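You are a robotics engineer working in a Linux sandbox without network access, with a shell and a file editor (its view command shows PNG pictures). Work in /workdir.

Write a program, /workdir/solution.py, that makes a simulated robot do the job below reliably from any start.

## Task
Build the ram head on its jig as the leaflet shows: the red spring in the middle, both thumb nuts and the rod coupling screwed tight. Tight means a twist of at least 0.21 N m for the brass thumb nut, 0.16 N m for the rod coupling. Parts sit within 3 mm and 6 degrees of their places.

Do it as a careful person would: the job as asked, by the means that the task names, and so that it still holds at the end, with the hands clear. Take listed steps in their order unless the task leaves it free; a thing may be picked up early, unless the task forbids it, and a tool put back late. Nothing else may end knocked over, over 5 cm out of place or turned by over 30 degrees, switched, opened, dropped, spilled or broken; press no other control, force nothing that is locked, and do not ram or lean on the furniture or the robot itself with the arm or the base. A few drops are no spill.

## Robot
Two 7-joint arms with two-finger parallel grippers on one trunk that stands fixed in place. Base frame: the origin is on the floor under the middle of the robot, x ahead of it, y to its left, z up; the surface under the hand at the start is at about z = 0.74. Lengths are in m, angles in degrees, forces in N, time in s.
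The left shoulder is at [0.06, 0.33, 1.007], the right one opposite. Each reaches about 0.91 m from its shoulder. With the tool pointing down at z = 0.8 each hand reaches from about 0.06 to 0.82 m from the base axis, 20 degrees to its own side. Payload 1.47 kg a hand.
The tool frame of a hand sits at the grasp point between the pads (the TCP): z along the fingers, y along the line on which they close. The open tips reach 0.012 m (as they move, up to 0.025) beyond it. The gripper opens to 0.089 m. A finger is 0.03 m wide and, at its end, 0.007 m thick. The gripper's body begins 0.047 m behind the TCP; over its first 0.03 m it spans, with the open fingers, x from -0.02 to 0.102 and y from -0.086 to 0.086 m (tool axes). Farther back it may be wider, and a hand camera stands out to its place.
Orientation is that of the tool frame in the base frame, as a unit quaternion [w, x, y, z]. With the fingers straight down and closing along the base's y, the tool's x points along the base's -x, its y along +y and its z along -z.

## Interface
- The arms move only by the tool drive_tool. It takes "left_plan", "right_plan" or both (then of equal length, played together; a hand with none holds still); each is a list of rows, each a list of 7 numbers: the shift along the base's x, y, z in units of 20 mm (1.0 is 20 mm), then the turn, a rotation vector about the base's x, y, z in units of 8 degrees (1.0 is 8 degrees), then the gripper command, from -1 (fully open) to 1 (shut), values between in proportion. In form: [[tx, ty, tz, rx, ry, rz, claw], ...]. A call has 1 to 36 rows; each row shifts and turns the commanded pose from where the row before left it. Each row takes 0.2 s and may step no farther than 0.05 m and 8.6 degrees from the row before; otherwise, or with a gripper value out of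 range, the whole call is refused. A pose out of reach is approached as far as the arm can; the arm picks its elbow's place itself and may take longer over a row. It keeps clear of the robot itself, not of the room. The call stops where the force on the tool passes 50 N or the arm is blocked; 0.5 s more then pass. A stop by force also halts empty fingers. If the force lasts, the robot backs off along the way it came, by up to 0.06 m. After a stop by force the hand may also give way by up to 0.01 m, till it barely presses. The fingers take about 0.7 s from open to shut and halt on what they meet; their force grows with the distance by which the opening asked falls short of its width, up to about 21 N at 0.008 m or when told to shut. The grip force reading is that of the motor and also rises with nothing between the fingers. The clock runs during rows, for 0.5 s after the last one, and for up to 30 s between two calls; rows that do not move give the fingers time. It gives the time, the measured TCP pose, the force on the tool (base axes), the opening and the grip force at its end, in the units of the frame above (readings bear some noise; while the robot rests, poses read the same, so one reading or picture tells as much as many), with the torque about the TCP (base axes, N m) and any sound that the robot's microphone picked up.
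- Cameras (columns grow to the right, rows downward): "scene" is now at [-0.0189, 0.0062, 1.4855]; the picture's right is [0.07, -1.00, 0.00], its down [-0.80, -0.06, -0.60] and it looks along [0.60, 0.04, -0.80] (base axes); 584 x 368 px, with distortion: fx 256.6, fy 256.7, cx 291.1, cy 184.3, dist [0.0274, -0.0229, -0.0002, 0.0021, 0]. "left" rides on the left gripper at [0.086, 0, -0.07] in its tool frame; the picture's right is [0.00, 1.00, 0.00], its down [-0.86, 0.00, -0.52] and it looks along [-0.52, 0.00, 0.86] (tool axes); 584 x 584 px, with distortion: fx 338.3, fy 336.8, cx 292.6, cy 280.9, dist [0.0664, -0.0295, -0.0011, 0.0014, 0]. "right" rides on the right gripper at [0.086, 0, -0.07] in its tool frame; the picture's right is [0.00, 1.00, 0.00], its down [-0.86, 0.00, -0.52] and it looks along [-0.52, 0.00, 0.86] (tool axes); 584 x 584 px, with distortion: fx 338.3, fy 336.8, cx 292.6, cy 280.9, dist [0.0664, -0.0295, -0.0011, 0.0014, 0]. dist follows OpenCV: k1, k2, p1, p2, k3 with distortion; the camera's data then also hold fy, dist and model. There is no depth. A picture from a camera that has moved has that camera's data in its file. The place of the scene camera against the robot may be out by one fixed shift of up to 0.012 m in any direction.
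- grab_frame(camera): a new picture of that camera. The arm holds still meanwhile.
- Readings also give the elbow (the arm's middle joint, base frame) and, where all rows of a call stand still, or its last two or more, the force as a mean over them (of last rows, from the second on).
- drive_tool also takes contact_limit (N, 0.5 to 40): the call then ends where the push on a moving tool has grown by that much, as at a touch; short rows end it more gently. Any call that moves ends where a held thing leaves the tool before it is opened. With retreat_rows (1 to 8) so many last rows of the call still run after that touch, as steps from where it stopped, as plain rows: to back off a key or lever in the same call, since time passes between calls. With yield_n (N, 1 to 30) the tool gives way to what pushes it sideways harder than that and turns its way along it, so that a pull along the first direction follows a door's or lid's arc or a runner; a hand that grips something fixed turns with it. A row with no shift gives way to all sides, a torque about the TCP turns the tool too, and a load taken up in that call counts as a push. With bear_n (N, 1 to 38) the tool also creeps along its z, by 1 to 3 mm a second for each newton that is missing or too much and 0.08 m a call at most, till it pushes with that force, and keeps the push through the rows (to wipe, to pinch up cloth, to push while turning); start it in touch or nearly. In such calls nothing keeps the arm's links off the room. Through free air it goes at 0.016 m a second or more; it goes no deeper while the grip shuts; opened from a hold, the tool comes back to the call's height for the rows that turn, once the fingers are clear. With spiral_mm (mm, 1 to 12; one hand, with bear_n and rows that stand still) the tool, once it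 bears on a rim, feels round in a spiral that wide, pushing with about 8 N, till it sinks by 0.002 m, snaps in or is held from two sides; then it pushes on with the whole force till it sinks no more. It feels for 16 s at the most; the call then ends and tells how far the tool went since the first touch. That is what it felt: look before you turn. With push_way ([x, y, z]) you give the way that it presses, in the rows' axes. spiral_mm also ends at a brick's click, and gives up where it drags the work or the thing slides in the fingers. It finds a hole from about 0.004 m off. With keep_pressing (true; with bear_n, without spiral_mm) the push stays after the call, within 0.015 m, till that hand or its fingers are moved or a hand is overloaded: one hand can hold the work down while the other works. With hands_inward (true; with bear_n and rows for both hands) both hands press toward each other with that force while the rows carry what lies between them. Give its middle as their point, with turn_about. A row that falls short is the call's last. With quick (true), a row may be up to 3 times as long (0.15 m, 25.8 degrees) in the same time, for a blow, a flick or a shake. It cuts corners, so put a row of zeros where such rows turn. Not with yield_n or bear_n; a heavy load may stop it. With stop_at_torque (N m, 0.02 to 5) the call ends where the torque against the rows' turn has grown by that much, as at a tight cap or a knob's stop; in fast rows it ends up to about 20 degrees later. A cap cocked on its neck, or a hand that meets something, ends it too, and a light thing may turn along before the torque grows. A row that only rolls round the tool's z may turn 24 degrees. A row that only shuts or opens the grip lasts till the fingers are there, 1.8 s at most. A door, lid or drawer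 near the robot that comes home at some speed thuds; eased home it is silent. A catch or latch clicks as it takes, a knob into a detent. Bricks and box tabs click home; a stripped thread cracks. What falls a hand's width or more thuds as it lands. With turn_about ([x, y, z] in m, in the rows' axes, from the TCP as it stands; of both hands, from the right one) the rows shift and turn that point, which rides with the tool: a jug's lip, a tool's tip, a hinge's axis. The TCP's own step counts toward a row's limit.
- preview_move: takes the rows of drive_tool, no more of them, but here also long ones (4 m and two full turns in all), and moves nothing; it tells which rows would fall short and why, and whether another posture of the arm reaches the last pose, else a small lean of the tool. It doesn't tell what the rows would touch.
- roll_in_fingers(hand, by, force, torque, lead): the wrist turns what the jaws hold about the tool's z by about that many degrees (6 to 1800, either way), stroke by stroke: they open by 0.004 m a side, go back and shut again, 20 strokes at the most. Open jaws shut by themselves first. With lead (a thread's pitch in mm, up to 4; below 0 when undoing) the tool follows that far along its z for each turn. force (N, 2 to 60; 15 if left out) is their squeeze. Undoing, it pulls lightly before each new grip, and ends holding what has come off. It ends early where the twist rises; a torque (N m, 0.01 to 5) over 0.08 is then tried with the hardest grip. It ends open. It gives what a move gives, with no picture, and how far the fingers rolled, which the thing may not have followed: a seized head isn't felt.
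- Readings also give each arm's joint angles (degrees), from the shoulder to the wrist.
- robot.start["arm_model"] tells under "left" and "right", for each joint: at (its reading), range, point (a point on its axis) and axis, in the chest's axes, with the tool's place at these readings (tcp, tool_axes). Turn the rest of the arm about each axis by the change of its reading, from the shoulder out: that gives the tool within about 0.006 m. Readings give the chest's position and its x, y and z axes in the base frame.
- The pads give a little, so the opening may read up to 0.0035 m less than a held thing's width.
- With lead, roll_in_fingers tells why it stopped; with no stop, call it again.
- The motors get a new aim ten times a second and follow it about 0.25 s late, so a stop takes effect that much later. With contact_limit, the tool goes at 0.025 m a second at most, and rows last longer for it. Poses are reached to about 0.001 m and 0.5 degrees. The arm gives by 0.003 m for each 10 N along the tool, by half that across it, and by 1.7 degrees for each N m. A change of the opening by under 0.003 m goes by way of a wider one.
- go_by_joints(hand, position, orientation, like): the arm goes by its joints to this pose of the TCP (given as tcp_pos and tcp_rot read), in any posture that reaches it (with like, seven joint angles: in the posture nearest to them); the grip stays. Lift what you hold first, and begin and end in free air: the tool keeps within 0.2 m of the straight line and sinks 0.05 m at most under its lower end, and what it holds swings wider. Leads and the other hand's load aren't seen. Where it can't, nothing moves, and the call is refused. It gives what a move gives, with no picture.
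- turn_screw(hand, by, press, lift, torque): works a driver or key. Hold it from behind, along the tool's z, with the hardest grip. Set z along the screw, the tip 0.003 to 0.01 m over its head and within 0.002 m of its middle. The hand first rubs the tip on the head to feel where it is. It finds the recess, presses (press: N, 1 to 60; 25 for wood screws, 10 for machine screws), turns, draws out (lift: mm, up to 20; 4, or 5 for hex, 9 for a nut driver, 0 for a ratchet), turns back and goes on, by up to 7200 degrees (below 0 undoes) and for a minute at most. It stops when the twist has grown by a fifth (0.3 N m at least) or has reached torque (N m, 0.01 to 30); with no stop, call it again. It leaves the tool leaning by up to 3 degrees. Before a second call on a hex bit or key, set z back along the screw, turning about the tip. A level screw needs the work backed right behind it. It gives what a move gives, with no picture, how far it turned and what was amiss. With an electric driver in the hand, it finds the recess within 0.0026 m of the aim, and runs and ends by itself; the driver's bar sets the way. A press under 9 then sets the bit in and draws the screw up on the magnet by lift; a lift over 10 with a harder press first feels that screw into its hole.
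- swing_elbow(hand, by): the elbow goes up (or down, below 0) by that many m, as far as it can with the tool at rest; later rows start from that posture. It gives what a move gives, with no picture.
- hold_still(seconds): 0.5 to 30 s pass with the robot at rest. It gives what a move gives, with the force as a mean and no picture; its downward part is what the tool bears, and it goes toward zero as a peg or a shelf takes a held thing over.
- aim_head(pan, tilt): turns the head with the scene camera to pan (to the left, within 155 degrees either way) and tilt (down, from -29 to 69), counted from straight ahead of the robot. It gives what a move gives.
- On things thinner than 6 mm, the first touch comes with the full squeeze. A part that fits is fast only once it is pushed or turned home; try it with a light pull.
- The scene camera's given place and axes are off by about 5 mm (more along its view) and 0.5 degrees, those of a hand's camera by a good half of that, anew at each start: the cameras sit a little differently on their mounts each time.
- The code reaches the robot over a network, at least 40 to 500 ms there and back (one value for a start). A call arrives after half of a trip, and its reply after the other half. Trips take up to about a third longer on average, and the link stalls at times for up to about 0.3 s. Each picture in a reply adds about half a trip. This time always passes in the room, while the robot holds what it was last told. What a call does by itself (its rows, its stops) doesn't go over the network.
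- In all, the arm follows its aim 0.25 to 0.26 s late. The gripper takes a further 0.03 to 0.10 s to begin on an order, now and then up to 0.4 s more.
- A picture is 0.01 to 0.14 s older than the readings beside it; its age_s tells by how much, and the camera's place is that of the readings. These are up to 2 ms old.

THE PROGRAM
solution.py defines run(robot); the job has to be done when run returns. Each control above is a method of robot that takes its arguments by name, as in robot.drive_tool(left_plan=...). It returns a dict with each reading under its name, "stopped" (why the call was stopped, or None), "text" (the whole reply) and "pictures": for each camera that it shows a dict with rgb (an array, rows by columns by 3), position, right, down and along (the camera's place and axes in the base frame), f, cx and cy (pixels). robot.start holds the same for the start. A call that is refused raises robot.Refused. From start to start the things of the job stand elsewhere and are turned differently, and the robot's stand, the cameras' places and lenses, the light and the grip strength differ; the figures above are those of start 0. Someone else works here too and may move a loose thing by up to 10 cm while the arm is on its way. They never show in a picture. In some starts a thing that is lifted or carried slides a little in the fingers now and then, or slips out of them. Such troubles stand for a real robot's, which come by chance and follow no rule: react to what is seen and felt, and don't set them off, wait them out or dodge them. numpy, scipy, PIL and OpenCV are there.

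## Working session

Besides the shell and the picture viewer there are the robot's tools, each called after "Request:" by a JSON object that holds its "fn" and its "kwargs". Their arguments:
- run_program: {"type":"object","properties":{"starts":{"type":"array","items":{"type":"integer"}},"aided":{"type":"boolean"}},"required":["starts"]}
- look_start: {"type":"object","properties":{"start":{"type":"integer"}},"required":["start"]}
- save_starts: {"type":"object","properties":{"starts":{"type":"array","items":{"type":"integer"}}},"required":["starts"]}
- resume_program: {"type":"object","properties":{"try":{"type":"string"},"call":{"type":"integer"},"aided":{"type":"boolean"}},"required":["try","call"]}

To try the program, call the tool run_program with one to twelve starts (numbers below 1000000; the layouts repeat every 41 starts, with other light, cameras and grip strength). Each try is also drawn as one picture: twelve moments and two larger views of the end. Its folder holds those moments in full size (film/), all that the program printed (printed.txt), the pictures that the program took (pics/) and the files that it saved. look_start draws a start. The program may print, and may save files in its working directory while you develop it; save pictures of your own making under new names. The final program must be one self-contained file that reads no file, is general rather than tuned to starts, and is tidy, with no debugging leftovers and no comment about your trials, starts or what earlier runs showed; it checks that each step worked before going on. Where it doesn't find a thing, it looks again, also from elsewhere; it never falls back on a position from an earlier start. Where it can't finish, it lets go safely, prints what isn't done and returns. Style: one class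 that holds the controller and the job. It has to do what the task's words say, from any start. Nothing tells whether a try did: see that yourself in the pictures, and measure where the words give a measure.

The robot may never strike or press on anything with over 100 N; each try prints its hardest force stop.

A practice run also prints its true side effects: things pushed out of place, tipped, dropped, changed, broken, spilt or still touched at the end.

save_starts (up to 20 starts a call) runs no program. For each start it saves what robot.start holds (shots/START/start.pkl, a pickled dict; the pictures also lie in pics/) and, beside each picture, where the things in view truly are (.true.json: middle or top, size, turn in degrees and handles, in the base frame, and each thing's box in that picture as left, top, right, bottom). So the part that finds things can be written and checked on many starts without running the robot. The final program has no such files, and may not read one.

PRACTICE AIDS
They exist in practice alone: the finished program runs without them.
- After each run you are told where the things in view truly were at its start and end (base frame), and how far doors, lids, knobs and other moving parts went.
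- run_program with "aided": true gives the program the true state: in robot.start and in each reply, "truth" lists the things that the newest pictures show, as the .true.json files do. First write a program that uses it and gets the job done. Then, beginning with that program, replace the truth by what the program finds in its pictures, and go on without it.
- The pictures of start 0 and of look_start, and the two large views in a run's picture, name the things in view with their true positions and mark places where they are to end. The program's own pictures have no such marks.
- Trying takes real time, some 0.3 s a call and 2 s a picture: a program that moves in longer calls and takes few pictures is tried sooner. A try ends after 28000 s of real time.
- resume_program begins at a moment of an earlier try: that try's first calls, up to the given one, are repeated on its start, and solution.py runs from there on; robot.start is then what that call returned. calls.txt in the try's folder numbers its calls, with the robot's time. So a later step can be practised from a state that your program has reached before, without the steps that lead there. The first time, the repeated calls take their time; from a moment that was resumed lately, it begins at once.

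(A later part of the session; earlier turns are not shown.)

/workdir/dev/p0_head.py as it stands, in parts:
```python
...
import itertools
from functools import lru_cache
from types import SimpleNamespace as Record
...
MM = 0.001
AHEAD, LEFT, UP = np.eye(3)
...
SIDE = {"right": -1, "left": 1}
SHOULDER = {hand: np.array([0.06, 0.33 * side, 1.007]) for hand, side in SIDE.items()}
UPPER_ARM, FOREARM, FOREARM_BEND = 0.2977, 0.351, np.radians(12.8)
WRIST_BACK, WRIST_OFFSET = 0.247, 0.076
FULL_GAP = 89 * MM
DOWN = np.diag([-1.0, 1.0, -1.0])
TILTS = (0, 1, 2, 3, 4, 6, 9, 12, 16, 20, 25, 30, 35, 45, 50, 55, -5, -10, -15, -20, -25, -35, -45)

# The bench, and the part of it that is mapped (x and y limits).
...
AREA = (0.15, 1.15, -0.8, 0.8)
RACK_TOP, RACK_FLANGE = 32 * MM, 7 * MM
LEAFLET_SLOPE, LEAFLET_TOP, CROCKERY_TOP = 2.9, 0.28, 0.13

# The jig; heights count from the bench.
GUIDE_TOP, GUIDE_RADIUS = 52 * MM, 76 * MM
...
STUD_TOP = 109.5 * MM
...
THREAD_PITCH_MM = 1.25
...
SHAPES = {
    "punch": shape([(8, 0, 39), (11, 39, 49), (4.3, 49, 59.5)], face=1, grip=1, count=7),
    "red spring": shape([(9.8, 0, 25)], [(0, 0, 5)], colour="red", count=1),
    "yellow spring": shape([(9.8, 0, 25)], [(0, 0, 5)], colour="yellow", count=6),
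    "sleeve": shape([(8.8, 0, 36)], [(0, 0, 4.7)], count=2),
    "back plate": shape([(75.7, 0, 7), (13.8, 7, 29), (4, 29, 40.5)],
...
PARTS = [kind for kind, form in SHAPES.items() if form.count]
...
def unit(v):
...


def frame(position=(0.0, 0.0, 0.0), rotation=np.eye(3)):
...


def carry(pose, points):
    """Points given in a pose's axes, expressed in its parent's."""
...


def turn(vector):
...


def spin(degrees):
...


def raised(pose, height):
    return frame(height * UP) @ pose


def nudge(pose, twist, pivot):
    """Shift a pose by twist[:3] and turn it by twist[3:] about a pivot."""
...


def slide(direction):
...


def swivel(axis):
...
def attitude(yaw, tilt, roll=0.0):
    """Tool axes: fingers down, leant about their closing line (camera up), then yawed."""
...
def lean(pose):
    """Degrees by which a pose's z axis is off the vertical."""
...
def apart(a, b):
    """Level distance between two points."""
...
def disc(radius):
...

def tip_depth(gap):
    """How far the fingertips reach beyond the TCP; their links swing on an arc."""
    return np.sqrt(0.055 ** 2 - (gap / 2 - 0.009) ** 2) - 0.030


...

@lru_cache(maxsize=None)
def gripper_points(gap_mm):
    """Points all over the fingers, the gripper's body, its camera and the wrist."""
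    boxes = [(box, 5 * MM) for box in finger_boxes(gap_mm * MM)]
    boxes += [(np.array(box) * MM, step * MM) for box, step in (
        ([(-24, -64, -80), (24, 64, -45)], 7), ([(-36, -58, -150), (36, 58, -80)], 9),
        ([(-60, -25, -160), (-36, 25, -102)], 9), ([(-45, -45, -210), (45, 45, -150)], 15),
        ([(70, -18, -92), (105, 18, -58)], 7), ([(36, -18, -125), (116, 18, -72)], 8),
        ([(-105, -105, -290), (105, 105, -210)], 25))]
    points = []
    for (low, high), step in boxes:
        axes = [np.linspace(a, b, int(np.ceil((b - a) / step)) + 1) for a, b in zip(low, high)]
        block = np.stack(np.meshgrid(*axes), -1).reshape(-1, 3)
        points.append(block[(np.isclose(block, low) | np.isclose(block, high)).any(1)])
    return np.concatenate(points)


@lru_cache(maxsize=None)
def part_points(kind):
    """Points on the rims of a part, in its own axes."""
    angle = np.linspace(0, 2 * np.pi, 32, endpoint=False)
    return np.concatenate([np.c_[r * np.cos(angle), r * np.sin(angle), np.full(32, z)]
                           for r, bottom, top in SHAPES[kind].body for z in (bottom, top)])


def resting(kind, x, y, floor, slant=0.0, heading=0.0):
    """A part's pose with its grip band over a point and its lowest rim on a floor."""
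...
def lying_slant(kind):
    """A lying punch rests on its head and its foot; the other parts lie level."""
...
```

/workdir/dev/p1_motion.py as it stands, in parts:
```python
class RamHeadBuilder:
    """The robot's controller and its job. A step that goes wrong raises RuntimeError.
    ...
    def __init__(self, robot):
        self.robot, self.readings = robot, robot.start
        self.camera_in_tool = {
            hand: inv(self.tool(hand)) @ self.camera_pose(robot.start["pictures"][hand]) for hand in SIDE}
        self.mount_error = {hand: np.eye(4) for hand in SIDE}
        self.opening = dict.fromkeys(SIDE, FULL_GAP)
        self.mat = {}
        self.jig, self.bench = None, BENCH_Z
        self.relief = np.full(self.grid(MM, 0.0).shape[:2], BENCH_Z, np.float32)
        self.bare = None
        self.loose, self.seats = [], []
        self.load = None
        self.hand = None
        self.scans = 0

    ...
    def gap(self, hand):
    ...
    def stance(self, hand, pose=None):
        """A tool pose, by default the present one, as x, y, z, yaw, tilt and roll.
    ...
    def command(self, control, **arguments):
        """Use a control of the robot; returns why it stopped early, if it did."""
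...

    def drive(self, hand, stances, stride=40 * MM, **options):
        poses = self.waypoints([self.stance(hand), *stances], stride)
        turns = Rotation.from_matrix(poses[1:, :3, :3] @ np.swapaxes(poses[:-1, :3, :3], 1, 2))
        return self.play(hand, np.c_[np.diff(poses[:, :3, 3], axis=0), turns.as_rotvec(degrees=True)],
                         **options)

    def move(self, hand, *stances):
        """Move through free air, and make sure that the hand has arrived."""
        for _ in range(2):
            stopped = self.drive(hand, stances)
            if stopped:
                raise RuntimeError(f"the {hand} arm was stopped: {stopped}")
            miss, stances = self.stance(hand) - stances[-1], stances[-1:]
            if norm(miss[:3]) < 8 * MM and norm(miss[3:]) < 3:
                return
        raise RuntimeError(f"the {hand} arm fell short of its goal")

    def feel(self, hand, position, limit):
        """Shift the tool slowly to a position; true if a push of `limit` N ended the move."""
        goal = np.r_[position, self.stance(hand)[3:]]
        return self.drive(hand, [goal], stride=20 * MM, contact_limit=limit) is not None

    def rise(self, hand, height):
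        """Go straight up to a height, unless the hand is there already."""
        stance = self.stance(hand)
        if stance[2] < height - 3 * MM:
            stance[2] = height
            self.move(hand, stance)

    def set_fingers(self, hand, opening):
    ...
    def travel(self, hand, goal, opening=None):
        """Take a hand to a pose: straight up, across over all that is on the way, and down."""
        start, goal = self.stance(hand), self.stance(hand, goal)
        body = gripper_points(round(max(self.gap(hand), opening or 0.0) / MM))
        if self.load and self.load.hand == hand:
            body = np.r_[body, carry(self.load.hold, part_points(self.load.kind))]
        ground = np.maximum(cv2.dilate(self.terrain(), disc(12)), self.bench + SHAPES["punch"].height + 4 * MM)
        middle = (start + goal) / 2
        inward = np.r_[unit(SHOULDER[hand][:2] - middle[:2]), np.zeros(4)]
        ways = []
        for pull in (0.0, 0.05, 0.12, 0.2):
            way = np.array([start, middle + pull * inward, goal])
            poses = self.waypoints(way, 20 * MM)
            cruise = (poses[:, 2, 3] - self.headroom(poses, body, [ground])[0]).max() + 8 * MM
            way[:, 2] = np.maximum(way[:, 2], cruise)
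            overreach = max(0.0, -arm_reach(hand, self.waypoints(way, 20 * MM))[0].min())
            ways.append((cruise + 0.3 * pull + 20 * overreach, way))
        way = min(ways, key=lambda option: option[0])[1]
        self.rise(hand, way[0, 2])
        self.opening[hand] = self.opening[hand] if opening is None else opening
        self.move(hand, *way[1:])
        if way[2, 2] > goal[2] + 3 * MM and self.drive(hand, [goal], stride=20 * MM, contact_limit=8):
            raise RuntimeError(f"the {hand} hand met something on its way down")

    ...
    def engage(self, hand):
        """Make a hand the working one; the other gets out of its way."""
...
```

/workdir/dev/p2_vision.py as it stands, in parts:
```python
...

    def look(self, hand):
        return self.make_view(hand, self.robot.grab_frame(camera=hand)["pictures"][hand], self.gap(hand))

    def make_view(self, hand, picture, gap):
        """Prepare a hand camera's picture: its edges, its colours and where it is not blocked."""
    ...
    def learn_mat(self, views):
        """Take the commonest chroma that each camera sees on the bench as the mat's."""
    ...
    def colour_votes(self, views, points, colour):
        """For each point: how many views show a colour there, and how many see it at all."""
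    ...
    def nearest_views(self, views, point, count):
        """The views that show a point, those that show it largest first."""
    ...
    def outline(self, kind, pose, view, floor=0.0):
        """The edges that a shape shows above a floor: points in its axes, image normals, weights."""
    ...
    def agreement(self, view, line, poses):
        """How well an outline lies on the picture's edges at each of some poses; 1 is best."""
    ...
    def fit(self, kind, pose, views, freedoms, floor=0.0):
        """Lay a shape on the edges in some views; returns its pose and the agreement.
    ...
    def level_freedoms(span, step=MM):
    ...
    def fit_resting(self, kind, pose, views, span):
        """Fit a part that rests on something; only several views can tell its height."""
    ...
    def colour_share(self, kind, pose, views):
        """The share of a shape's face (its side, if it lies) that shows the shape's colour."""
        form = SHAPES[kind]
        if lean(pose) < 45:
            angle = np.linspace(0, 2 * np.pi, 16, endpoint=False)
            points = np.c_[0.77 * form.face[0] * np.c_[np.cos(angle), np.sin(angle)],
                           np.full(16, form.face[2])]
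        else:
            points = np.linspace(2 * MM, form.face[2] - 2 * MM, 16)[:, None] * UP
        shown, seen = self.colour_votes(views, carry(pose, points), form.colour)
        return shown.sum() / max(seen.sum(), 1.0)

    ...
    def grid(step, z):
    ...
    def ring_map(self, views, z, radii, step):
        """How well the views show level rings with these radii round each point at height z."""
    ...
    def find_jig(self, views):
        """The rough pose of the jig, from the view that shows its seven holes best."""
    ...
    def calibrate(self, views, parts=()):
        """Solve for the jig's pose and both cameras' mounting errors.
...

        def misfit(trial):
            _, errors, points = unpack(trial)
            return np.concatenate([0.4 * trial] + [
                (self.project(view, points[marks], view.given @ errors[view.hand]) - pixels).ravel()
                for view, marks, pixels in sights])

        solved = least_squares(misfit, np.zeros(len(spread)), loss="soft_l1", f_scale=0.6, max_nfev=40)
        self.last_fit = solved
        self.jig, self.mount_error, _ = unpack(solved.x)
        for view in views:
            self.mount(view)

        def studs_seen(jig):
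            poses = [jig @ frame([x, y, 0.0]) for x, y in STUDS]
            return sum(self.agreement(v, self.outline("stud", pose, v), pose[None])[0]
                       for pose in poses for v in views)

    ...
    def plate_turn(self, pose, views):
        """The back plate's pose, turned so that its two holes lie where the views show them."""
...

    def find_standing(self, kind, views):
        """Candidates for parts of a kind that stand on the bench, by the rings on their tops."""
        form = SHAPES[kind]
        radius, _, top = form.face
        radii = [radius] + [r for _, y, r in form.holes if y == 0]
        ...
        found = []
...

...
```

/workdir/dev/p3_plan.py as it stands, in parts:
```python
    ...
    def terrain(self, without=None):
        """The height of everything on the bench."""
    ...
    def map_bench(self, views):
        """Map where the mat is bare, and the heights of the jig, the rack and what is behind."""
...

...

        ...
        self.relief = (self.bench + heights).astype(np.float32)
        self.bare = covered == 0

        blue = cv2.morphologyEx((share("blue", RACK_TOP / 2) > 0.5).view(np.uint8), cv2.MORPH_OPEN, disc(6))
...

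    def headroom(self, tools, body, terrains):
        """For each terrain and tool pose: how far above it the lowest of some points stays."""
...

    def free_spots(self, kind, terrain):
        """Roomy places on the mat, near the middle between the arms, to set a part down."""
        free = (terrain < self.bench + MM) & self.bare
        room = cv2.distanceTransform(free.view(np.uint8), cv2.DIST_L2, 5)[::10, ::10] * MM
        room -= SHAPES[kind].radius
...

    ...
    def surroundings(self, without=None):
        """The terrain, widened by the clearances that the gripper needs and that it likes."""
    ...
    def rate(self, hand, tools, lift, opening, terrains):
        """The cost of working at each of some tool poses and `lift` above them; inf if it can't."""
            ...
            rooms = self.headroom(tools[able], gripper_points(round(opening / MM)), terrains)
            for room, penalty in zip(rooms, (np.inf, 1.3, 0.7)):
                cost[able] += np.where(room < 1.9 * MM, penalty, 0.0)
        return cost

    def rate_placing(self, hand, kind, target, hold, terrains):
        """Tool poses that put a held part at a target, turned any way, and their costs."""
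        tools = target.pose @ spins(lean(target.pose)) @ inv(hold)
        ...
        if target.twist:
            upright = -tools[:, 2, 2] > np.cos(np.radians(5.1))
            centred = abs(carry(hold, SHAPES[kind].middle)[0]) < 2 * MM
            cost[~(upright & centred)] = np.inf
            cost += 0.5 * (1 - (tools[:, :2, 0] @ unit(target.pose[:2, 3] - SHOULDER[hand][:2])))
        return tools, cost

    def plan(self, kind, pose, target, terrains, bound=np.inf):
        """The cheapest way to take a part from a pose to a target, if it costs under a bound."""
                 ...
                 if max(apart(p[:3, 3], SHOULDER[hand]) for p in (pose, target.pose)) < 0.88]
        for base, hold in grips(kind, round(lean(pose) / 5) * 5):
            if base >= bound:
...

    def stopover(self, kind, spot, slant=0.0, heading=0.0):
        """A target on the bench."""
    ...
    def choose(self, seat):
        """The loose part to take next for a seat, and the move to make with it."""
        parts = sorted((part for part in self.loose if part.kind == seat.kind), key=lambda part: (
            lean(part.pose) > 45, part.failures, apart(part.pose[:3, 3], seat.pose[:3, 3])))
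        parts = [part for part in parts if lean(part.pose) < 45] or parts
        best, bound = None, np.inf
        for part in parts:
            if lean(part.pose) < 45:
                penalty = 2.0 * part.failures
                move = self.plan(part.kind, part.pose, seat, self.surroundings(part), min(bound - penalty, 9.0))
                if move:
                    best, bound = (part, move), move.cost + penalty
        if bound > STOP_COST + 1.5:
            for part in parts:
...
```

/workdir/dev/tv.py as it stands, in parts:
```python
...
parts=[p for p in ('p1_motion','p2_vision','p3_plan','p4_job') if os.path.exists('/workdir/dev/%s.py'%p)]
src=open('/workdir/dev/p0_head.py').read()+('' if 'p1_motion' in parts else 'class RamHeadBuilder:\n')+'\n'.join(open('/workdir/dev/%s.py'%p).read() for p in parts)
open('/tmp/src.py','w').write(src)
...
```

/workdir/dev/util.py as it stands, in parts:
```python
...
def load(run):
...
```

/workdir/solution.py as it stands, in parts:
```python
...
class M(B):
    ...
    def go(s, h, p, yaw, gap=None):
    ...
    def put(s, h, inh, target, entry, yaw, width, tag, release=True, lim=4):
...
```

```bash
cd /workdir/dev; python3 - <<'EOF'
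s=open('p0_head.py').read()
s=s.replace('''TILTS = (0, 1, 2, 3, 4, 6, 9, 12, 16, 20, 25, 30, 35, 45, 50, 55, -5, -10, -15, -20, -25, -35, -45)
''','''TILTS = (0, 1, 2, 3, 4, 5, 7, 9, 12, 16, 20, 25, 30, 35, 45, 50, 55, -5, -10, -15, -20, -25, -35, -45)

# Handling: the height from which a part is looked at, how much wider than a part the fingers
# open on the bench and on the jig, where the hands pass parts, and what such a stop costs.
HOVER = 65 * MM
PICK_PLAY, SEAT_PLAY = 14 * MM, 5 * MM
HANDOVER, STOP_COST = (0.46, 0.0), 2.5
TRIES_A_SEAT = 10

# Where a hole is felt for, in mm along and across the fingers' pads and in degrees of turn.
PROBES = [(0, 0, 0), (0, 0, 0), (1.3, 0, 0), (-1.3, 0, 0), (0, 1.2, 0), (0, -1.2, 0),
          (0, 0, 1.3), (0, 0, -1.3), (2.6, 0, 0), (-2.6, 0, 0)]

# Views of the bench (the camera's x and distance from the middle, and the tool's tilt), and
# of the jig (the wrist's turn, the tool's tilt, and how far short of the jig the camera aims).
BENCH_VIEWS = [(0.55, 0.47, 12), (0.55, 0.28, 12), (0.55, 0.09, 12),
               (0.71, 0.09, 35), (0.71, 0.28, 35), (0.71, 0.47, 35)]
JIG_VIEWS = [(80, 0, 0.07), (0, 30, 0.02), (-80, 0, 0.07), (-130, 0, 0.06)]
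''')
s=s.replace('''RACK_TOP, RACK_FLANGE = 32 * MM, 7 * MM
LEAFLET_SLOPE, LEAFLET_TOP, CROCKERY_TOP = 2.9, 0.28, 0.13
''','''RACK_TOP, CROCKERY_TOP = 32 * MM, 0.13
LEAFLET_HALF, LEAFLET_SLOPE, LEAFLET_TOP = 0.26, 2.9, 0.28
''')
s=s.replace('''def raised(pose, height):''','''def spins(slant):
    """The turns of a part about its axis that keep the fingers' closing line level."""
    return HALF_TURNS if 45 < slant < 135 else ALL_TURNS


ALL_TURNS = np.array([spin(angle) for angle in range(0, 360, 10)])
HALF_TURNS = ALL_TURNS[::18]


def raised(pose, height):''')
s=s.replace('''def tip_depth(gap):''','''def bearing(hand, point):
    """The direction of a point from a shoulder, in degrees."""
    return np.degrees(np.arctan2(point[1] - SHOULDER[hand][1], point[0] - SHOULDER[hand][0]))


def wrist_turn(hand, tools):
    """For tool poses: the degrees by which the camera is turned from facing outward."""
    heading = np.degrees(np.arctan2(-tools[:, 0, 1], tools[:, 1, 1]))
    return (heading - bearing(hand, tools[:, :3, 3].T)) % 360 - 180


def arm_reach(hand, tools):
    """For tool poses: the arm's reach to spare, and whether its posture is a sound one."""
    axis = tools[:, :3, 2]
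    wrist = flange = tools[:, :3, 3] - WRIST_BACK * axis - SHOULDER[hand]
    for _ in range(3):
        span, outward = norm(wrist, axis=1), unit(wrist * [1, 1, 0])
        sag = np.arccos(np.clip((span ** 2 + FOREARM ** 2 - UPPER_ARM ** 2) / (2 * span * FOREARM), -1, 1))
        pitch = (np.arcsin(wrist[:, 2] / span) - sag - FOREARM_BEND)[:, None]
        forearm = np.cos(pitch) * outward + np.sin(pitch) * UP
        straight = (forearm * axis).sum(1)
        offset = unit(forearm - straight[:, None] * axis)
        wrist = flange - WRIST_OFFSET * offset
    sound = ((straight < 0.96) & (span > 0.22) & (axis[:, 2] < -0.55) & (tools[:, 2, 0] > -0.73)
             & ((offset * outward).sum(1) > 0) & ((offset * tools[:, :3, 0]).sum(1) > -0.7)
             & (abs(wrist_turn(hand, tools)) < 135) & (SIDE[hand] * flange[:, 1] > -0.5))
    return UPPER_ARM + FOREARM - norm(wrist, axis=1), sound


def tip_depth(gap):''')
s+='''

@lru_cache(maxsize=None)
def grips(kind, slant):
    """The ways to take a part that rests at a slant, as (cost, hold), cheapest first.

    A good grip is upright, near the pads' middle, long on the part and clear of the floor.
    """
    form = SHAPES[kind]
    tip = tip_depth(form.width)
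    band = np.arange(*form.grip[1:], 0.5 * MM)[:, None] * UP
    toes = np.array([(15 * MM, 0, tip), (-15 * MM, 0, tip)])
    ledge = max((top for radius, _, top in form.body if 2 * radius > form.width), default=0.0)
    found = []
    for tilt, lay, across, depth in itertools.product(
            TILTS, {slant, -slant}, (0, 5, -5, 9, -9), (8.5, 6.5, 5, 3.5, 2, 0, -2, -5)):
        rotation, up = attitude(0, tilt - lay).T, attitude(0, tilt)[2]
        hold = frame([across * MM, 0, tip - depth * MM] - rotation @ form.middle, rotation)
        x, _, z = carry(hold, band).T
        length = 0.5 * ((abs(x) < 14 * MM) & (z < tip)).sum()
        toe = ((toes @ up).min() - (carry(hold, part_points(kind)) @ up).min() - ledge) / MM
        if length >= 4 and toe >= 2:
            found.append((0.07 * abs(tilt) + 0.06 * abs(across) + 0.2 * max(min(len(band) / 2 - 2, 13) - length, 0)
                          + 0.5 * max(3.9 - toe, 0) + 0.01 * abs(depth - 3.5), hold))
    return sorted(found, key=lambda grip: grip[0])
'''
open('p0_head.py','w').write(s)

s=open('p2_vision.py').read()
s=s.replace('''    def look(self, hand):
        return''','''    def look(self, hand):
        self.command("hold_still", seconds=0.5)
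        return''')
s=s.replace('''        if lean(pose) < 45:
            angle = np.linspace(0, 2 * np.pi, 16, endpoint=False)
            points = np.c_[0.77 * form.face[0] * np.c_[np.cos(angle), np.sin(angle)],
                           np.full(16, form.face[2])]
        else:
            points = np.linspace(2 * MM, form.face[2] - 2 * MM, 16)[:, None] * UP
''','''        if 45 < lean(pose) < 135:
            points = np.linspace(2 * MM, form.face[2] - 2 * MM, 16)[:, None] * UP
        else:
            angle = np.linspace(0, 2 * np.pi, 16, endpoint=False)
            points = np.c_[0.77 * form.face[0] * np.c_[np.cos(angle), np.sin(angle)],
                           np.full(16, form.face[2 if lean(pose) < 45 else 1])]
''')
s=s.replace("        self.last_fit = solved\n","")
i=s.index("    def find_standing")
s=s[:i]+'''    def settle(self, kind, pose, views):
        """A candidate part fitted to some views; if it is close to the bench, it rests on it."""
        pose, score = self.fit_resting(kind, pose, views, 3 * MM)
        height = carry(pose, part_points(kind))[:, 2].min() - self.bench
        return Record(kind=kind, pose=raised(pose, -height) if height < 2.2 * MM else pose, score=score)

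    def find_standing(self, kind, views):
        """Candidates for parts of a kind that stand on the bench, by the rings on their tops."""
        form = SHAPES[kind]
        radius, _, top = form.face
        radii = [radius] + [r for _, y, r in form.holes if y == 0]
        points, score = self.ring_map(views, self.bench + top + MM, radii, max(1.25 * MM, radius / 30))
        peaks = np.argwhere((score > 0.2) & (score == cv2.dilate(score, disc(4))))
        found = []
        for i, j in sorted(peaks, key=lambda p: -score[tuple(p)])[:50]:
            pose = frame([*points[i, j, :2], self.bench])
            near = self.nearest_views(views, points[i, j], 4)
            if (apart(points[i, j], self.jig[:3, 3]) < GUIDE_RADIUS
                    or self.colour_share(kind, pose, near) < 0.55):
                continue
            if kind == "back plate":
                pose = self.plate_turn(self.fit_resting(kind, pose, near, 4 * MM)[0], near[:3])
            found.append(self.settle(kind, pose, near))
            if kind == "thumb nut":
                flipped = self.settle(kind, resting(kind, *points[i, j, :2], self.bench, 180), near)
                found[-1] = flipped if flipped.score > found[-1].score + 0.05 else found[-1]
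            if len(found) >= self.missing(kind) + 5:
                break
        return found

    def find_fallen(self, kind, views, on_top):
        """Candidates for parts in any attitude: where the mat is covered, or on top of things."""
        points = self.grid(2 * MM, self.bench + SHAPES[kind].width / 2)
        floors = self.terrain()[::2, ::2]
        if on_top:
            suspect = (floors > self.bench + MM) & (floors < self.bench + 0.1) & (self.relief[::2, ::2] < self.bench + 0.06)
        else:
            shown, seen = self.colour_votes(views, points, "mat")
            suspect = (shown < 0.45 * seen) & (floors < self.bench + MM)
        suspect &= self.near_mat(points, 0.1 if on_top else 0.03)
        suspect = cv2.morphologyEx(suspect.view(np.uint8), cv2.MORPH_OPEN, disc(2)) > 0
        tiles = [np.s_[i:i + 20, j:j + 20] for i in range(0, len(points), 20) for j in range(0, len(points[0]), 20)]
        attitudes = [(lying_slant(kind), heading) for heading in np.arange(0, 360, 7.5)] + [(0, 0), (180, 0)]
        found = []
        for tile in sorted(tiles, key=lambda t: -suspect[t].sum())[:70]:
            if suspect[tile].sum() < 12:
                break
            floor = np.sort(floors[tile][suspect[tile]])[suspect[tile].sum() // 2]
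            spots = points[tile][suspect[tile] & (floors[tile] == floor)][:, :2]
            near = self.nearest_views(views, np.r_[spots.mean(0), floor], 3)
            for slant, heading in attitudes if near else ():
                pose = resting(kind, *spots.mean(0), floor, slant, heading)
                poses = np.tile(pose, (len(spots), 1, 1))
                poses[:, :2, 3] += spots - spots.mean(0)
                scores = np.mean([self.agreement(v, self.outline(kind, pose, v), poses) for v in near], 0)
                found.append((scores.max(), poses[scores.argmax()], near))
        found = [(pose, near) for _, pose, near in sorted(found, key=lambda f: -f[0])[:200]
                 if self.colour_share(kind, pose, near) > 0.5]
        return [self.settle(kind, pose, near) for pose, near in found[:10 + 5 * self.missing(kind)]]

    def missing(self, kind):
        return SHAPES[kind].count - sum(part.kind == kind for part in self.loose + self.fitted)

    def accept(self, candidates, least):
        """Add the best candidates to the loose parts, as many as are missing and as have room."""
        def core(part):
            form = SHAPES[part.kind]
            return carry(part.pose, np.linspace(0.15, 0.85, 5)[:, None] * form.height * UP)[:, :2]

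        for part in sorted(candidates, key=lambda c: -c.score):
            crowded = any(norm(core(part)[:, None] - core(other), axis=2).min()
                          < 0.7 * (SHAPES[part.kind].radius + SHAPES[other.kind].radius)
                          and abs(part.pose[2, 3] - other.pose[2, 3]) < 0.04 for other in self.loose)
            if part.score > least and self.missing(part.kind) > 0 and not crowded:
                self.loose.append(part)

    def find_parts(self, views):
        """List the loose parts afresh, and map the bench round them."""
        self.loose = []
        if self.missing("back plate"):
            self.accept(self.find_standing("back plate", views), 0.3)
        self.map_bench(views)
        small = [kind for kind in PARTS if kind != "back plate"]
        candidates = [part for kind in small if self.missing(kind) for part in self.find_standing(kind, views)
                      if self.near_mat(part.pose[:3, 3], 0.03)]
        for on_top in (False, True):
            self.accept(candidates, 0.4)
            candidates += [part for kind in small if self.missing(kind)
                           for part in self.find_fallen(kind, views, on_top)]
        self.accept(candidates, 0.28)
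'''
open('p2_vision.py','w').write(s)

s=open('p3_plan.py').read()
s=s.replace('''        self.bare = covered == 0
''','''        self.off_mat = cv2.distanceTransform(covered, cv2.DIST_L2, 5) * MM
''')
s=s.replace('''    def headroom(''','''    def near_mat(self, points, distance):
        cells = self.cells(points)
        return (self.off_mat[cells] < distance) & (self.relief[cells] < self.bench + 0.06)

    def headroom(''')
s=s.replace("& self.bare\n","& (self.off_mat == 0)\n")
s=s.replace('''            for room, penalty in zip(rooms, (np.inf, 1.3, 0.7)):
                cost[able] += np.where(room < 1.9 * MM, penalty, 0.0)
''','''            for room, penalty in zip(rooms, (np.inf, 1.3, 0.7)):
                cost[able] += np.where(room < 1.9 * MM, penalty, 0.0)
        for failed in self.failed:
            alike = (tools[:, :3, :3] * failed[:3, :3]).sum((1, 2)) > 2.8
            cost += 1.5 * (alike & (norm(tools[:, :3, 3] - failed[:3, 3], axis=1) < 20 * MM))
''')
s=s.replace('''        parts = sorted((part for part in self.loose if part.kind == seat.kind), key=lambda part: (
            lean(part.pose) > 45, part.failures, apart(part.pose[:3, 3], seat.pose[:3, 3])))
''','''        parts = sorted((part for part in self.loose if part.kind == seat.kind),
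                       key=lambda part: apart(part.pose[:3, 3], seat.pose[:3, 3]))
        if not parts:
            raise RuntimeError(f"no loose {seat.kind} was found")
''')
s=s.replace('''            if lean(part.pose) < 45:
                penalty = 2.0 * part.failures
                move = self.plan(part.kind, part.pose, seat, self.surroundings(part), min(bound - penalty, 9.0))
                if move:
                    best, bound = (part, move), move.cost + penalty
''','''            if lean(part.pose) < 45:
                move = self.plan(part.kind, part.pose, seat, self.surroundings(part), min(bound, 12.0))
                if move:
                    best, bound = (part, move), move.cost
''')
s=s.replace("round(lean(pose) / 5) * 5","round(lean(pose))")
open('p3_plan.py','w').write(s)

s=open('p1_motion.py').read()
s=s.replace('''        self.bare = None
        self.loose, self.seats = [], []
''','''        self.off_mat = None
        self.loose, self.seats, self.failed = [], [], []
''')
s=s.replace('''    def move(self, hand, *stances):''','''    def move(self, hand, *stances, stride=40 * MM):''')
s=s.replace("stopped = self.drive(hand, stances)","stopped = self.drive(hand, stances, stride)")
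s=s.replace("def drive(self, hand, stances, stride=40 * MM, **options):","def drive(self, hand, stances, stride, **options):")
s=s.replace('''    def feel(self, hand, position, limit):
        """Shift the tool slowly to a position; true if a push of `limit` N ended the move."""
        goal = np.r_[position, self.stance(hand)[3:]]
        return self.drive(hand, [goal], stride=20 * MM, contact_limit=limit) is not None
''','''    def feel(self, hand, goal, limit):
        """Go slowly to a pose nearby; true if a push of `limit` N ended the move."""
        here, there = self.stance(hand), self.stance(hand, goal)
        there[3] += 360 * round((here[3] - there[3]) / 360)
        return self.drive(hand, [there], 20 * MM, contact_limit=limit) is not None
''')
s=s.replace("            self.move(hand, stance)\n","            self.move(hand, stance, stride=20 * MM)\n")
s=s.replace('''self.drive(hand, [goal], stride=20 * MM, contact_limit=8):''','''self.drive(hand, [goal], 20 * MM, contact_limit=8):''')
open('p1_motion.py','w').write(s)
EOF
cat > p4_job.py <<'EOF'

    # ------------------------------------------------------------------ looking around

    def view_from(self, hand, eye, yaw, tilt):
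        """A picture from a place, or from as near to it as the arm reaches."""
        rotation = attitude(yaw, tilt)
        goal = frame(eye - rotation @ self.camera_in_tool[hand][:3, 3], rotation)
        while arm_reach(hand, goal[None])[0][0] < 15 * MM:
            goal[:2, 3] += 10 * MM * unit(SHOULDER[hand][:2] - goal[:2, 3])
        self.engage(hand)
        self.travel(hand, goal, FULL_GAP)
        return self.look(hand)

    def view_jig(self, hand, wrist, tilt, short, level=GUIDE_TOP):
        """A close picture of the jig, aimed at a level above the bench."""
        middle = self.jig[:3, 3]
        yaw = bearing(hand, middle) + SIDE[hand] * (180 + wrist)
        sight = attitude(yaw, tilt) @ [-0.38, 0, 0.925]
        aim = middle + level * UP + short * unit((SHOULDER[hand] - middle) * [1, 1, 0])
        return self.view_from(hand, aim + 0.2 * sight / sight[2], yaw, tilt)

    def hands(self):
        return sorted(SIDE, key=lambda hand: hand != self.hand)

    def scan(self):
        """Pictures of the whole bench, taken from a little elsewhere each time."""
        dx, dy = 0.04 * np.sin(np.array([2.4, 4.1]) * self.scans)
        self.scans += 1
        return [self.view_from(hand, np.array([x + dx, SIDE[hand] * y + dy, 1.08]), SIDE[hand] * 180, tilt)
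                for hand in self.hands() for x, y, tilt in BENCH_VIEWS]

    def survey(self):
        """Find the jig, calibrate the cameras on it, lay out its seats and find the parts."""
        views = self.scan()
        self.learn_mat(views)
        self.jig, self.loose = self.find_jig(views), []
        if self.jig is None:
            raise RuntimeError("the jig was not found")
        views += [self.view_jig(hand, *view) for hand in self.hands() for view in JIG_VIEWS]
        self.calibrate(views)
        for kind in ("punch", "yellow spring"):
            self.accept(self.find_standing(kind, views), 0.4)
        self.calibrate(views, self.loose)
        self.seats = [
            Record(kind=kind, step=step, pose=self.jig @ frame([x, y, end * MM]), entry=(entry - end) * MM,
                   release=(release - end) * MM, lift=max((entry + 22) * MM, STUD_TOP + 15 * MM) - end * MM,
                   play=SEAT_PLAY, twist=twist, keyed=kind == "back plate", on_jig=True,
                   filled=False, tight=False, move=None, tries=0)
            for step, (kind, places, end, entry, release, twist) in enumerate(STEPS) for x, y in places]
        self.find_parts(views)

    def seen_height(self, seat, view):
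        """How far above its seat a view shows a part, or None if it shows none there."""
        form = SHAPES[seat.kind]
        floor = seat.pose[2, 3] + max(form.face[2] - 12 * MM, 0.0)
        travel = (seat.release if seat.twist else 0.0) / 2
        freedoms = self.level_freedoms(0.6 * MM, 0.6 * MM) + [(slide(UP), travel + 3 * MM, MM)]
        pose, score = self.fit(seat.kind, raised(seat.pose, travel), [view], freedoms, floor)
        height = pose[2, 3] - seat.pose[2, 3]
        there = (score > 0.3 and self.colour_share(seat.kind, pose, [view]) > 0.4
                 and apart(pose[:3, 3], seat.pose[:3, 3]) < 2 * MM and abs(height - travel) < travel + 2.8 * MM)
        return height if there else None

    def inspect(self, seats):
        """See which of some seats hold their parts, looking from other sides where in doubt."""
        level = max(seat.pose[2, 3] + SHAPES[seat.kind].height for seat in seats) - self.bench
        for place in [None] + JIG_VIEWS[:3]:
            view = self.view_jig(self.hand, *place, level) if place else self.look(self.hand)
            heights = [self.seen_height(seat, view) for seat in seats]
            for seat, height in zip(seats, heights):
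                if height is not None:
                    seat.filled, seat.height = True, height
            seats = [seat for seat, height in zip(seats, heights)
                     if height is None or seat.tight and height > 2.5 * MM]
            if not seats:
                return True
        for seat in seats:
            seat.filled, seat.tight = seat.filled and seat.tight and seat.height > 2.5 * MM, False
        return False

    def exposed(self):
        """The fitted parts that no later part covers."""
        return [seat for seat in self.fitted if not any(
            other.step > seat.step and apart(other.pose[:3, 3], seat.pose[:3, 3]) < SHAPES[other.kind].radius
            for other in self.fitted)]

    # ------------------------------------------------------------------ handling a part

    def pick(self, part, move):
        """Look closely at a part and take it; returns where it is to end, or None if it has moved."""
        hand, form = move.hand, SHAPES[part.kind]
        self.engage(hand)
        self.travel(hand, raised(move.pick, HOVER), form.width + PICK_PLAY)
        view = self.look(hand)
        pose, score = self.fit_resting(part.kind, part.pose, [view], 12 * MM)
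        if score < 0.28 or self.colour_share(part.kind, pose, [view]) < 0.4:
            raise RuntimeError(f"the {part.kind} is not where it was seen")
        grasp, part.pose = pose @ inv(part.pose) @ move.pick, pose
        if apart(grasp[:3, 3], move.pick[:3, 3]) > 4 * MM:
            return None
        for height in (20 * MM, 0.0):
            if self.feel(hand, raised(grasp, height), 6):
                self.failed.append(grasp)
                raise RuntimeError(f"the fingers met something beside the {part.kind}")
        self.set_fingers(hand, 0.0)
        if not -3.5 * MM < self.gap(hand) - form.width < 2.5 * MM:
            self.failed.append(grasp)
            self.set_fingers(hand, form.width + PICK_PLAY)
            raise RuntimeError(f"the fingers did not shut on the {part.kind}")
        if part.kind != "back plate":
            pose = grasp @ move.hold
        # The pads centre the part between them and set it parallel to themselves.
        hold = inv(self.tool(hand)) @ pose
        middle, axis = carry(hold, form.middle), hold[:3, 2]
        hold = nudge(hold, np.r_[-middle[1] * LEFT, -axis[1] * np.cross(axis, LEFT)], middle)
        self.load = Record(kind=part.kind, hand=hand, hold=hold)
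        self.loose = [other for other in self.loose if other is not part]
        return move.put @ inv(grasp) @ pose

    def held_pose(self):
        return self.tool(self.load.hand) @ self.load.hold

    def check_hold(self):
        """Look at the part in the fingers; true if it has slid there, which is then noted."""
        hand, kind = self.load.hand, self.load.kind
        view = self.look(hand)
        x, y, z = self.tool(hand)[:3, :3].T
        freedoms = [(slide(x), 6 * MM, MM), (slide(z), 10 * MM, MM), (swivel(y), 0.32, 0.04)]
        pose, score = self.fit(kind, self.held_pose(), [view], freedoms)
        rims = part_points(kind)
        slid = score > 0.3 and norm(carry(pose, rims) - carry(self.held_pose(), rims), axis=1).max() > 2.5 * MM
        if slid:
            self.load.hold = inv(self.tool(hand)) @ pose
        return slid

    def lower(self, end, height, limit):
        """Bring the held part to a height over an end pose; true if a touch came first."""
        held = self.held_pose()
        miss = Rotation.from_matrix(end[:3, :3] @ held[:3, :3].T).as_rotvec()[2]
        change = np.r_[end[:3, 3] + height * UP - held[:3, 3], miss * UP]
        return self.feel(self.load.hand, nudge(self.tool(self.load.hand), change, held[:3, 3]), limit)

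    def insert(self, seat, end):
        """Feel the held part into its hole or onto its stud, deep enough to be let go."""
        hand = self.load.hand

        def height():
            return self.held_pose()[2, 3] - end[2, 3]

        if any(self.lower(end, seat.entry + above * MM, 5) for above in (22, 11)):
            return False
        across = self.tool(hand)[:3, 1]
        for x, y, angle in PROBES:
            if angle and not seat.keyed:
                continue
            aim = nudge(end, np.r_[MM * (x * np.cross(UP, across) + y * across), np.radians(angle) * UP], end[:3, 3])
            self.lower(aim, seat.entry + 3 * MM, 8)
            self.lower(aim, -MM, 4)
            for _ in range(2):
                if seat.release < height() < seat.entry - 5 * MM:
                    self.feel(hand, raised(self.tool(hand), -height() - MM), 8)
            if height() < seat.release:
                return True
        self.lower(end, seat.entry + 3 * MM, 8)
        self.lower(end, -MM, 4)
        self.play(hand, np.zeros((3, 6)), bear_n=7, spiral_mm=4, push_way=[0, 0, -1])
        return height() < seat.release

    def touch_down(self, end):
        """Lower the held part until it rests on the bench."""
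        if self.lower(end, 12 * MM, 5):
            return False
        self.lower(end, -4 * MM, 3)
        return self.held_pose()[2, 3] - end[2, 3] < 5 * MM

    def place(self, target, end):
        """Bring the held part to its end pose on a target and let go, or screw it on."""
        hand, kind = self.load.hand, self.load.kind
        opening = SHAPES[kind].width + target.play
        self.travel(hand, raised(end, target.lift) @ inv(self.load.hold))
        if self.check_hold():
            tool = end @ inv(self.load.hold)
            if (self.rate(hand, tool[None], target.lift, opening, self.surroundings())[0] == np.inf
                    or target.twist and not fit_to_screw(kind, self.load.hold)):
                raise RuntimeError(f"the {kind} has slid too far in the fingers")
            self.move(hand, self.stance(hand, raised(tool, target.lift)))
        if not (self.insert(target, end) if target.on_jig else self.touch_down(end)):
            self.failed.append(end @ inv(self.load.hold))
            raise RuntimeError(f"the {kind} would not go down at its place")
        tool, self.load = end @ inv(self.load.hold), None
        if target.on_jig:
            target.filled, target.move = True, Record(hand=hand, put=tool)
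        else:
            self.loose.append(Record(kind=kind, pose=end))
        if target.twist:
            self.screw(target)
        else:
            self.set_fingers(hand, opening)
        self.rise(hand, tool[2, 3] + target.lift)

    def put_away(self):
        """Set the held part down on a free spot, standing if the way it is held allows."""
        hand, kind, hold = self.load.hand, self.load.kind, self.load.hold
        terrains = self.surroundings()
        lying = [(lying_slant(kind), heading) for heading in range(0, 360, 45) if kind != "back plate"]
        for way, spot in itertools.product([(0, 0)] + lying, self.free_spots(kind, terrains[0])):
            stop = self.stopover(kind, spot, *way)
            tools, costs = self.rate_placing(hand, kind, stop, hold, terrains)
            if costs.min() < 1.5:
                return self.place(stop, tools[costs.argmin()] @ hold)
        raise RuntimeError(f"there is no place to set the {kind} down")

    # ------------------------------------------------------------------ screwing

    def measure_twist(self, hand, enough):
        """Turn on in small steps with a full grip; returns the highest twist that lasted."""
        opening, axis, twists = self.opening[hand], self.tool(hand)[:3, 2], [0.0, 0.0]
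        self.set_fingers(hand, 0.0)
        best = 0.0
        while len(twists) < 24 and best < enough:
            self.play(hand, [np.r_[0, 0, 0, 1.7 * axis]])
            twists.append(-np.dot(self.readings[f"{hand}_wrist_torque"], axis))
            best = max(best, np.mean(twists[-3:]))
        self.set_fingers(hand, opening)
        return best

    def screw(self, seat):
        """Run the part between the fingers down its thread, until its twist is measured as tight."""
        hand, twists = seat.move.hand, []
        for _ in range(9):
            stopped = self.command("roll_in_fingers", hand=hand, by=1800, force=60,
                                   lead=THREAD_PITCH_MM, torque=seat.twist + 0.04)
            self.opening[hand] = self.gap(hand)
            if stopped and "twist" not in stopped:
                raise RuntimeError(f"screwing the {seat.kind} was stopped: {stopped}")
            height = self.tool(hand)[2, 3] - seat.move.put[2, 3]
            if stopped or height < 0.5 * MM:
                twists.append(self.measure_twist(hand, seat.twist + 0.035))
                if twists[-1] > seat.twist and height > 3.5 * MM:
                    twists = []
                    self.command("roll_in_fingers", hand=hand, by=-360, force=60, lead=-THREAD_PITCH_MM)
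                elif max(twists) > seat.twist + (0.02 if len(twists) < 3 else 0.0):
                    seat.tight = True
                    return
        raise RuntimeError(f"the {seat.kind} did not come tight")

    def screw_on(self, seat):
        """Go back to a part that sits loosely on its thread, and screw it tight."""
        hand, above = seat.move.hand, raised(seat.move.put, seat.lift)
        self.engage(hand)
        self.travel(hand, above, SHAPES[seat.kind].width + PICK_PLAY)
        if self.feel(hand, raised(seat.move.put, max(seat.height, 0.0)), 6):
            raise RuntimeError(f"the fingers met something beside the {seat.kind}")
        self.screw(seat)
        self.rise(hand, above[2, 3])

    # ------------------------------------------------------------------ the job

    def undone(self):
        return [seat for seat in self.seats if not seat.filled or seat.twist and not seat.tight]

    def advance(self):
        """Make one move toward filling the next seat, and check it."""
        seat = self.undone()[0]
        if seat.filled:
            self.screw_on(seat)
        else:
            part, move = self.choose(seat)
            end = self.pick(part, move)
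            if end is None:
                return
            self.place(move.target, end)
        if seat.filled:
            step_done = all(other.step > seat.step for other in self.undone())
            if not self.inspect(self.exposed() if step_done else [seat]):
                raise RuntimeError("a part is not seen on its seat")

    def recover(self):
        """After a setback: set down what is held, and see afresh where everything is."""
        if self.load:
            self.put_away()
        if self.exposed():
            self.inspect(self.exposed())
        self.find_parts(self.scan())
        seat = self.undone()[0]
        if seat.move and not seat.filled and self.missing(seat.kind):
            self.inspect([seat])

    def withdraw(self):
        """Let go of anything that is still held, and take both hands clear."""
        for action in (self.put_away, *[partial(self.park, hand) for hand in self.hands()]):
            try:
                if self.load or action != self.put_away:
                    action()
            except (RuntimeError, self.robot.Refused) as trouble:
                print(f"While withdrawing: {trouble}")
            if self.load:
                hand, self.load = self.load.hand, None
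                self.set_fingers(hand, self.gap(hand) + PICK_PLAY)

    def build(self):
        """Fill the seats in the leaflet's order, recovering from setbacks as long as it helps."""
        unsure = False
        while self.undone() or not self.seats:
            if self.seats:
                self.undone()[0].tries += 1
            if self.undone()[0].tries > TRIES_A_SEAT if self.seats else self.scans >= 3:
                break
            try:
                if not self.seats:
                    self.survey()
                elif unsure:
                    self.recover()
                if self.undone():
                    self.advance()
                unsure = False
            except (RuntimeError, self.robot.Refused) as trouble:
                print(f"Setback: {trouble}")
                unsure = True
        self.withdraw()
        left = [f"{seat.kind} ({'not tight' if seat.filled else 'not fitted'})" for seat in self.undone()]
        if not self.seats:
            print("Not done: the jig could not be located, so nothing was built.")
        else:
            print(f"Not done: {', '.join(left)}." if left else "The ram head is built.")


def run(robot):
    RamHeadBuilder(robot).build()
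EOF
python3 - <<'EOF'
s=open('/workdir/dev/p0_head.py').read()
s=s.replace("from functools import lru_cache","from functools import lru_cache, partial")
s+='''

def fit_to_screw(kind, hold):
    """Whether a held part lies so nearly on the tool's axis that the wrist can screw it."""
    return lean(hold) > 174.5 and abs(carry(hold, SHAPES[kind].middle)[0]) < 2.5 * MM
'''
open('/workdir/dev/p0_head.py','w').write(s)
s=open('/workdir/dev/p3_plan.py').read()
s=s.replace('''            upright = -tools[:, 2, 2] > np.cos(np.radians(5.1))
            centred = abs(carry(hold, SHAPES[kind].middle)[0]) < 2 * MM
            cost[~(upright & centred)] = np.inf
            cost += 0.5 * (1 - (tools[:, :2, 0] @ unit(target.pose[:2, 3] - SHOULDER[hand][:2])))
''','''            cost += 0.01 * abs(wrist_turn(hand, tools)) if fit_to_screw(kind, hold) else np.inf
''')
open('/workdir/dev/p3_plan.py','w').write(s)
EOF
cat > build.sh <<'EOF'
#!/bin/bash
cd /workdir/dev
cat p0_head.py p1_motion.py p2_vision.py p3_plan.py p4_job.py > /workdir/dev/clean.py
if [ "$1" = dbg ]; then cat clean.py dbg.py > ../solution.py; else cp clean.py ../solution.py; fi
python3 -m py_compile ../solution.py && wc -l ../solution.py; rm -rf ../__pycache__
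EOF
chmod +x build.sh; ./build.sh
```

```text
1386 ../solution.py
```

```bash
cd /workdir/dev; cat > tv.py <<'EOF'
import sys, json, time; sys.path.insert(0,'/workdir/dev')
from util import *
np.set_printoptions(suppress=True,precision=4,linewidth=170)
os.system('cd /workdir/dev; cat p0_head.py p1_motion.py p2_vision.py p3_plan.py p4_job.py > clean.py')
from clean import *
def mk(s):
    st=pickle.load(open('/workdir/shots/%d/start.pkl'%s,'rb'))
    return RamHeadBuilder(Record(start=st))
def views(t,s):
    fs=sorted(glob.glob('/workdir/runs/006_start%d/pic_*.pkl'%s))
    return [t.make_view(f.split('_')[-1][:-4],pickle.load(open(f,'rb'))['pic'],0.089) for f in fs]
def truth(s): return json.load(open('/workdir/shots/%d/pics/000_scene.true.json'%s))['things']
def errs(t,s):
    th=truth(s); E=[]
    for f in t.loose:
        p=carry(f.pose,SHAPES[f.kind].height/2*UP); n=min(th,key=lambda a:apart(a['centre'],p))
        if apart(n['centre'],p)<0.015: E.append((p-n['centre'])*1000)
    E=np.array(E); print('   err mean',E.mean(0).round(2),'rms',np.sqrt((E**2).mean(0)).round(2),'max',abs(E).max(0).round(1))
def mapimg(t):
    h=t.terrain()-t.bench
    im=cv2.applyColorMap((np.sqrt(np.clip(h/0.28,0,1))*255).astype(np.uint8),cv2.COLORMAP_TURBO)[:,:,::-1].copy()
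    im[(t.off_mat>0)&(h<0.001)]=90
    return cv2.resize(im[::-1,::-1],None,fx=0.5,fy=0.5,interpolation=cv2.INTER_AREA)
if __name__=='__main__':
  for s in map(int,sys.argv[1:]):
    t=mk(s); V=views(t,s); T=[time.time()]
    t.scan=lambda: V[:6]+V[10:16]
    it=iter(V[6:10]+V[16:]); t.view_jig=lambda *a: next(it)
    t.survey(); print(s,t.jig[:3,3],'%.0f s'%(time.time()-T[0])); errs(t,s)
    print('   missing',{k:t.missing(k) for k in PARTS if t.missing(k)})
    print('   accepted',{k:[(round(p.score,2),)+((round(lean(p.pose)),) if lean(p.pose)>1 else ()) for p in t.loose if p.kind==k] for k in PARTS})
    cv2.imwrite('/tmp/map%d.png'%s,mapimg(t)[:,:,::-1])
    del t.scan,t.view_jig
    pickle.dump(t.__dict__,open('/tmp/state%d.pkl'%s,'wb'))
EOF
(python3 tv.py 2 7 8 > /tmp/a.txt 2>&1 &  python3 tv.py 14 15 18 > /tmp/b.txt 2>&1; wait); cat /tmp/a.txt /tmp/b.txt
```

```text
2 [0.7102 0.0704 0.7395] 217 s
   err mean [-0.03 -0.16 -0.29] rms [0.6  1.08 0.45] max [1.3 1.5 0.7]
   missing {'punch': 1}
   accepted {'punch': [(0.6,), (0.55,), (0.52,), (0.49,), (0.46,), (0.45,)], 'red spring': [(0.8,)], 'yellow spring': [(0.81,), (0.78,), (0.77,), (0.75,), (0.74,), (0.73,)], 'sleeve': [(0.7,), (0.62,)], 'back plate': [(0.69,)], 'thumb nut': [(0.71,), (0.69,)], 'coupling': [(0.45,)]}
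7 [ 0.7099 -0.0793  0.7406] 81 s
   err mean [0.27 0.64 0.7 ] rms [0.37 0.75 0.78] max [0.7 1.3 1.1]
   missing {}
   accepted {'punch': [(0.59,), (0.57,), (0.54,), (0.52,), (0.52,), (0.52,), (0.51,)], 'red spring': [(0.82,)], 'yellow spring': [(0.82,), (0.81,), (0.81,), (0.81,), (0.8,), (0.78,)], 'sleeve': [(0.73,), (0.65,)], 'back plate': [(0.67,)], 'thumb nut': [(0.68,), (0.64,)], 'coupling': [(0.52,)]}
8 [ 0.6596 -0.0796  0.7405] 65 s
   err mean [-0.2   0.48  0.65] rms [0.3  0.66 0.74] max [0.5 1.4 1. ]
   missing {}
   accepted {'punch': [(0.56,), (0.56,), (0.53,), (0.5,), (0.5,), (0.46,), (0.46,)], 'red spring': [(0.82,)], 'yellow spring': [(0.82,), (0.8,), (0.8,), (0.8,), (0.79,), (0.76,)], 'sleeve': [(0.67,), (0.61,)], 'back plate': [(0.67,)], 'thumb nut': [(0.69,), (0.67,)], 'coupling': [(0.51,)]}
14 [ 0.6095 -0.0295  0.7404] 200 s
   err mean [-0.06  0.15  0.58] rms [0.6  0.61 0.68] max [1.4 1.  0.9]
   missing {}
   accepted {'punch': [(0.55,), (0.51,), (0.49,), (0.49,), (0.45,), (0.44,), (0.39, 86)], 'red spring': [(0.83,)], 'yellow spring': [(0.83,), (0.82,), (0.81,), (0.78,), (0.75,), (0.72,)], 'sleeve': [(0.63,), (0.59,)], 'back plate': [(0.58,)], 'thumb nut': [(0.72,), (0.63,)], 'coupling': [(0.52,)]}
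15 [ 0.6102 -0.0801  0.7398] 173 s
   err mean [ 0.31 -0.07 -0.02] rms [0.69 0.69 0.35] max [1.9 1.2 0.4]
   missing {}
   accepted {'punch': [(0.57,), (0.51,), (0.5,), (0.48,), (0.43,), (0.42,), (0.31, 86)], 'red spring': [(0.84,)], 'yellow spring': [(0.81,), (0.8,), (0.8,), (0.77,), (0.72,), (0.72,)], 'sleeve': [(0.68,), (0.62,)], 'back plate': [(0.61,)], 'thumb nut': [(0.66,), (0.66,)], 'coupling': [(0.52,)]}
18 [ 0.6105 -0.1295  0.7403] 161 s
   err mean [0.58 0.1  0.42] rms [1.2  0.58 0.55] max [1.9 1.  0.8]
   missing {}
   accepted {'punch': [(0.48,), (0.47,), (0.46,), (0.4, 86), (0.4,), (0.37,), (0.35,)], 'red spring': [(0.71,)], 'yellow spring': [(0.82,), (0.81,), (0.8,), (0.8,), (0.79,), (0.71,)], 'sleeve': [(0.68,), (0.66,)], 'back plate': [(0.54,)], 'thumb nut': [(0.74,), (0.63,)], 'coupling': [(0.49,)]}
```

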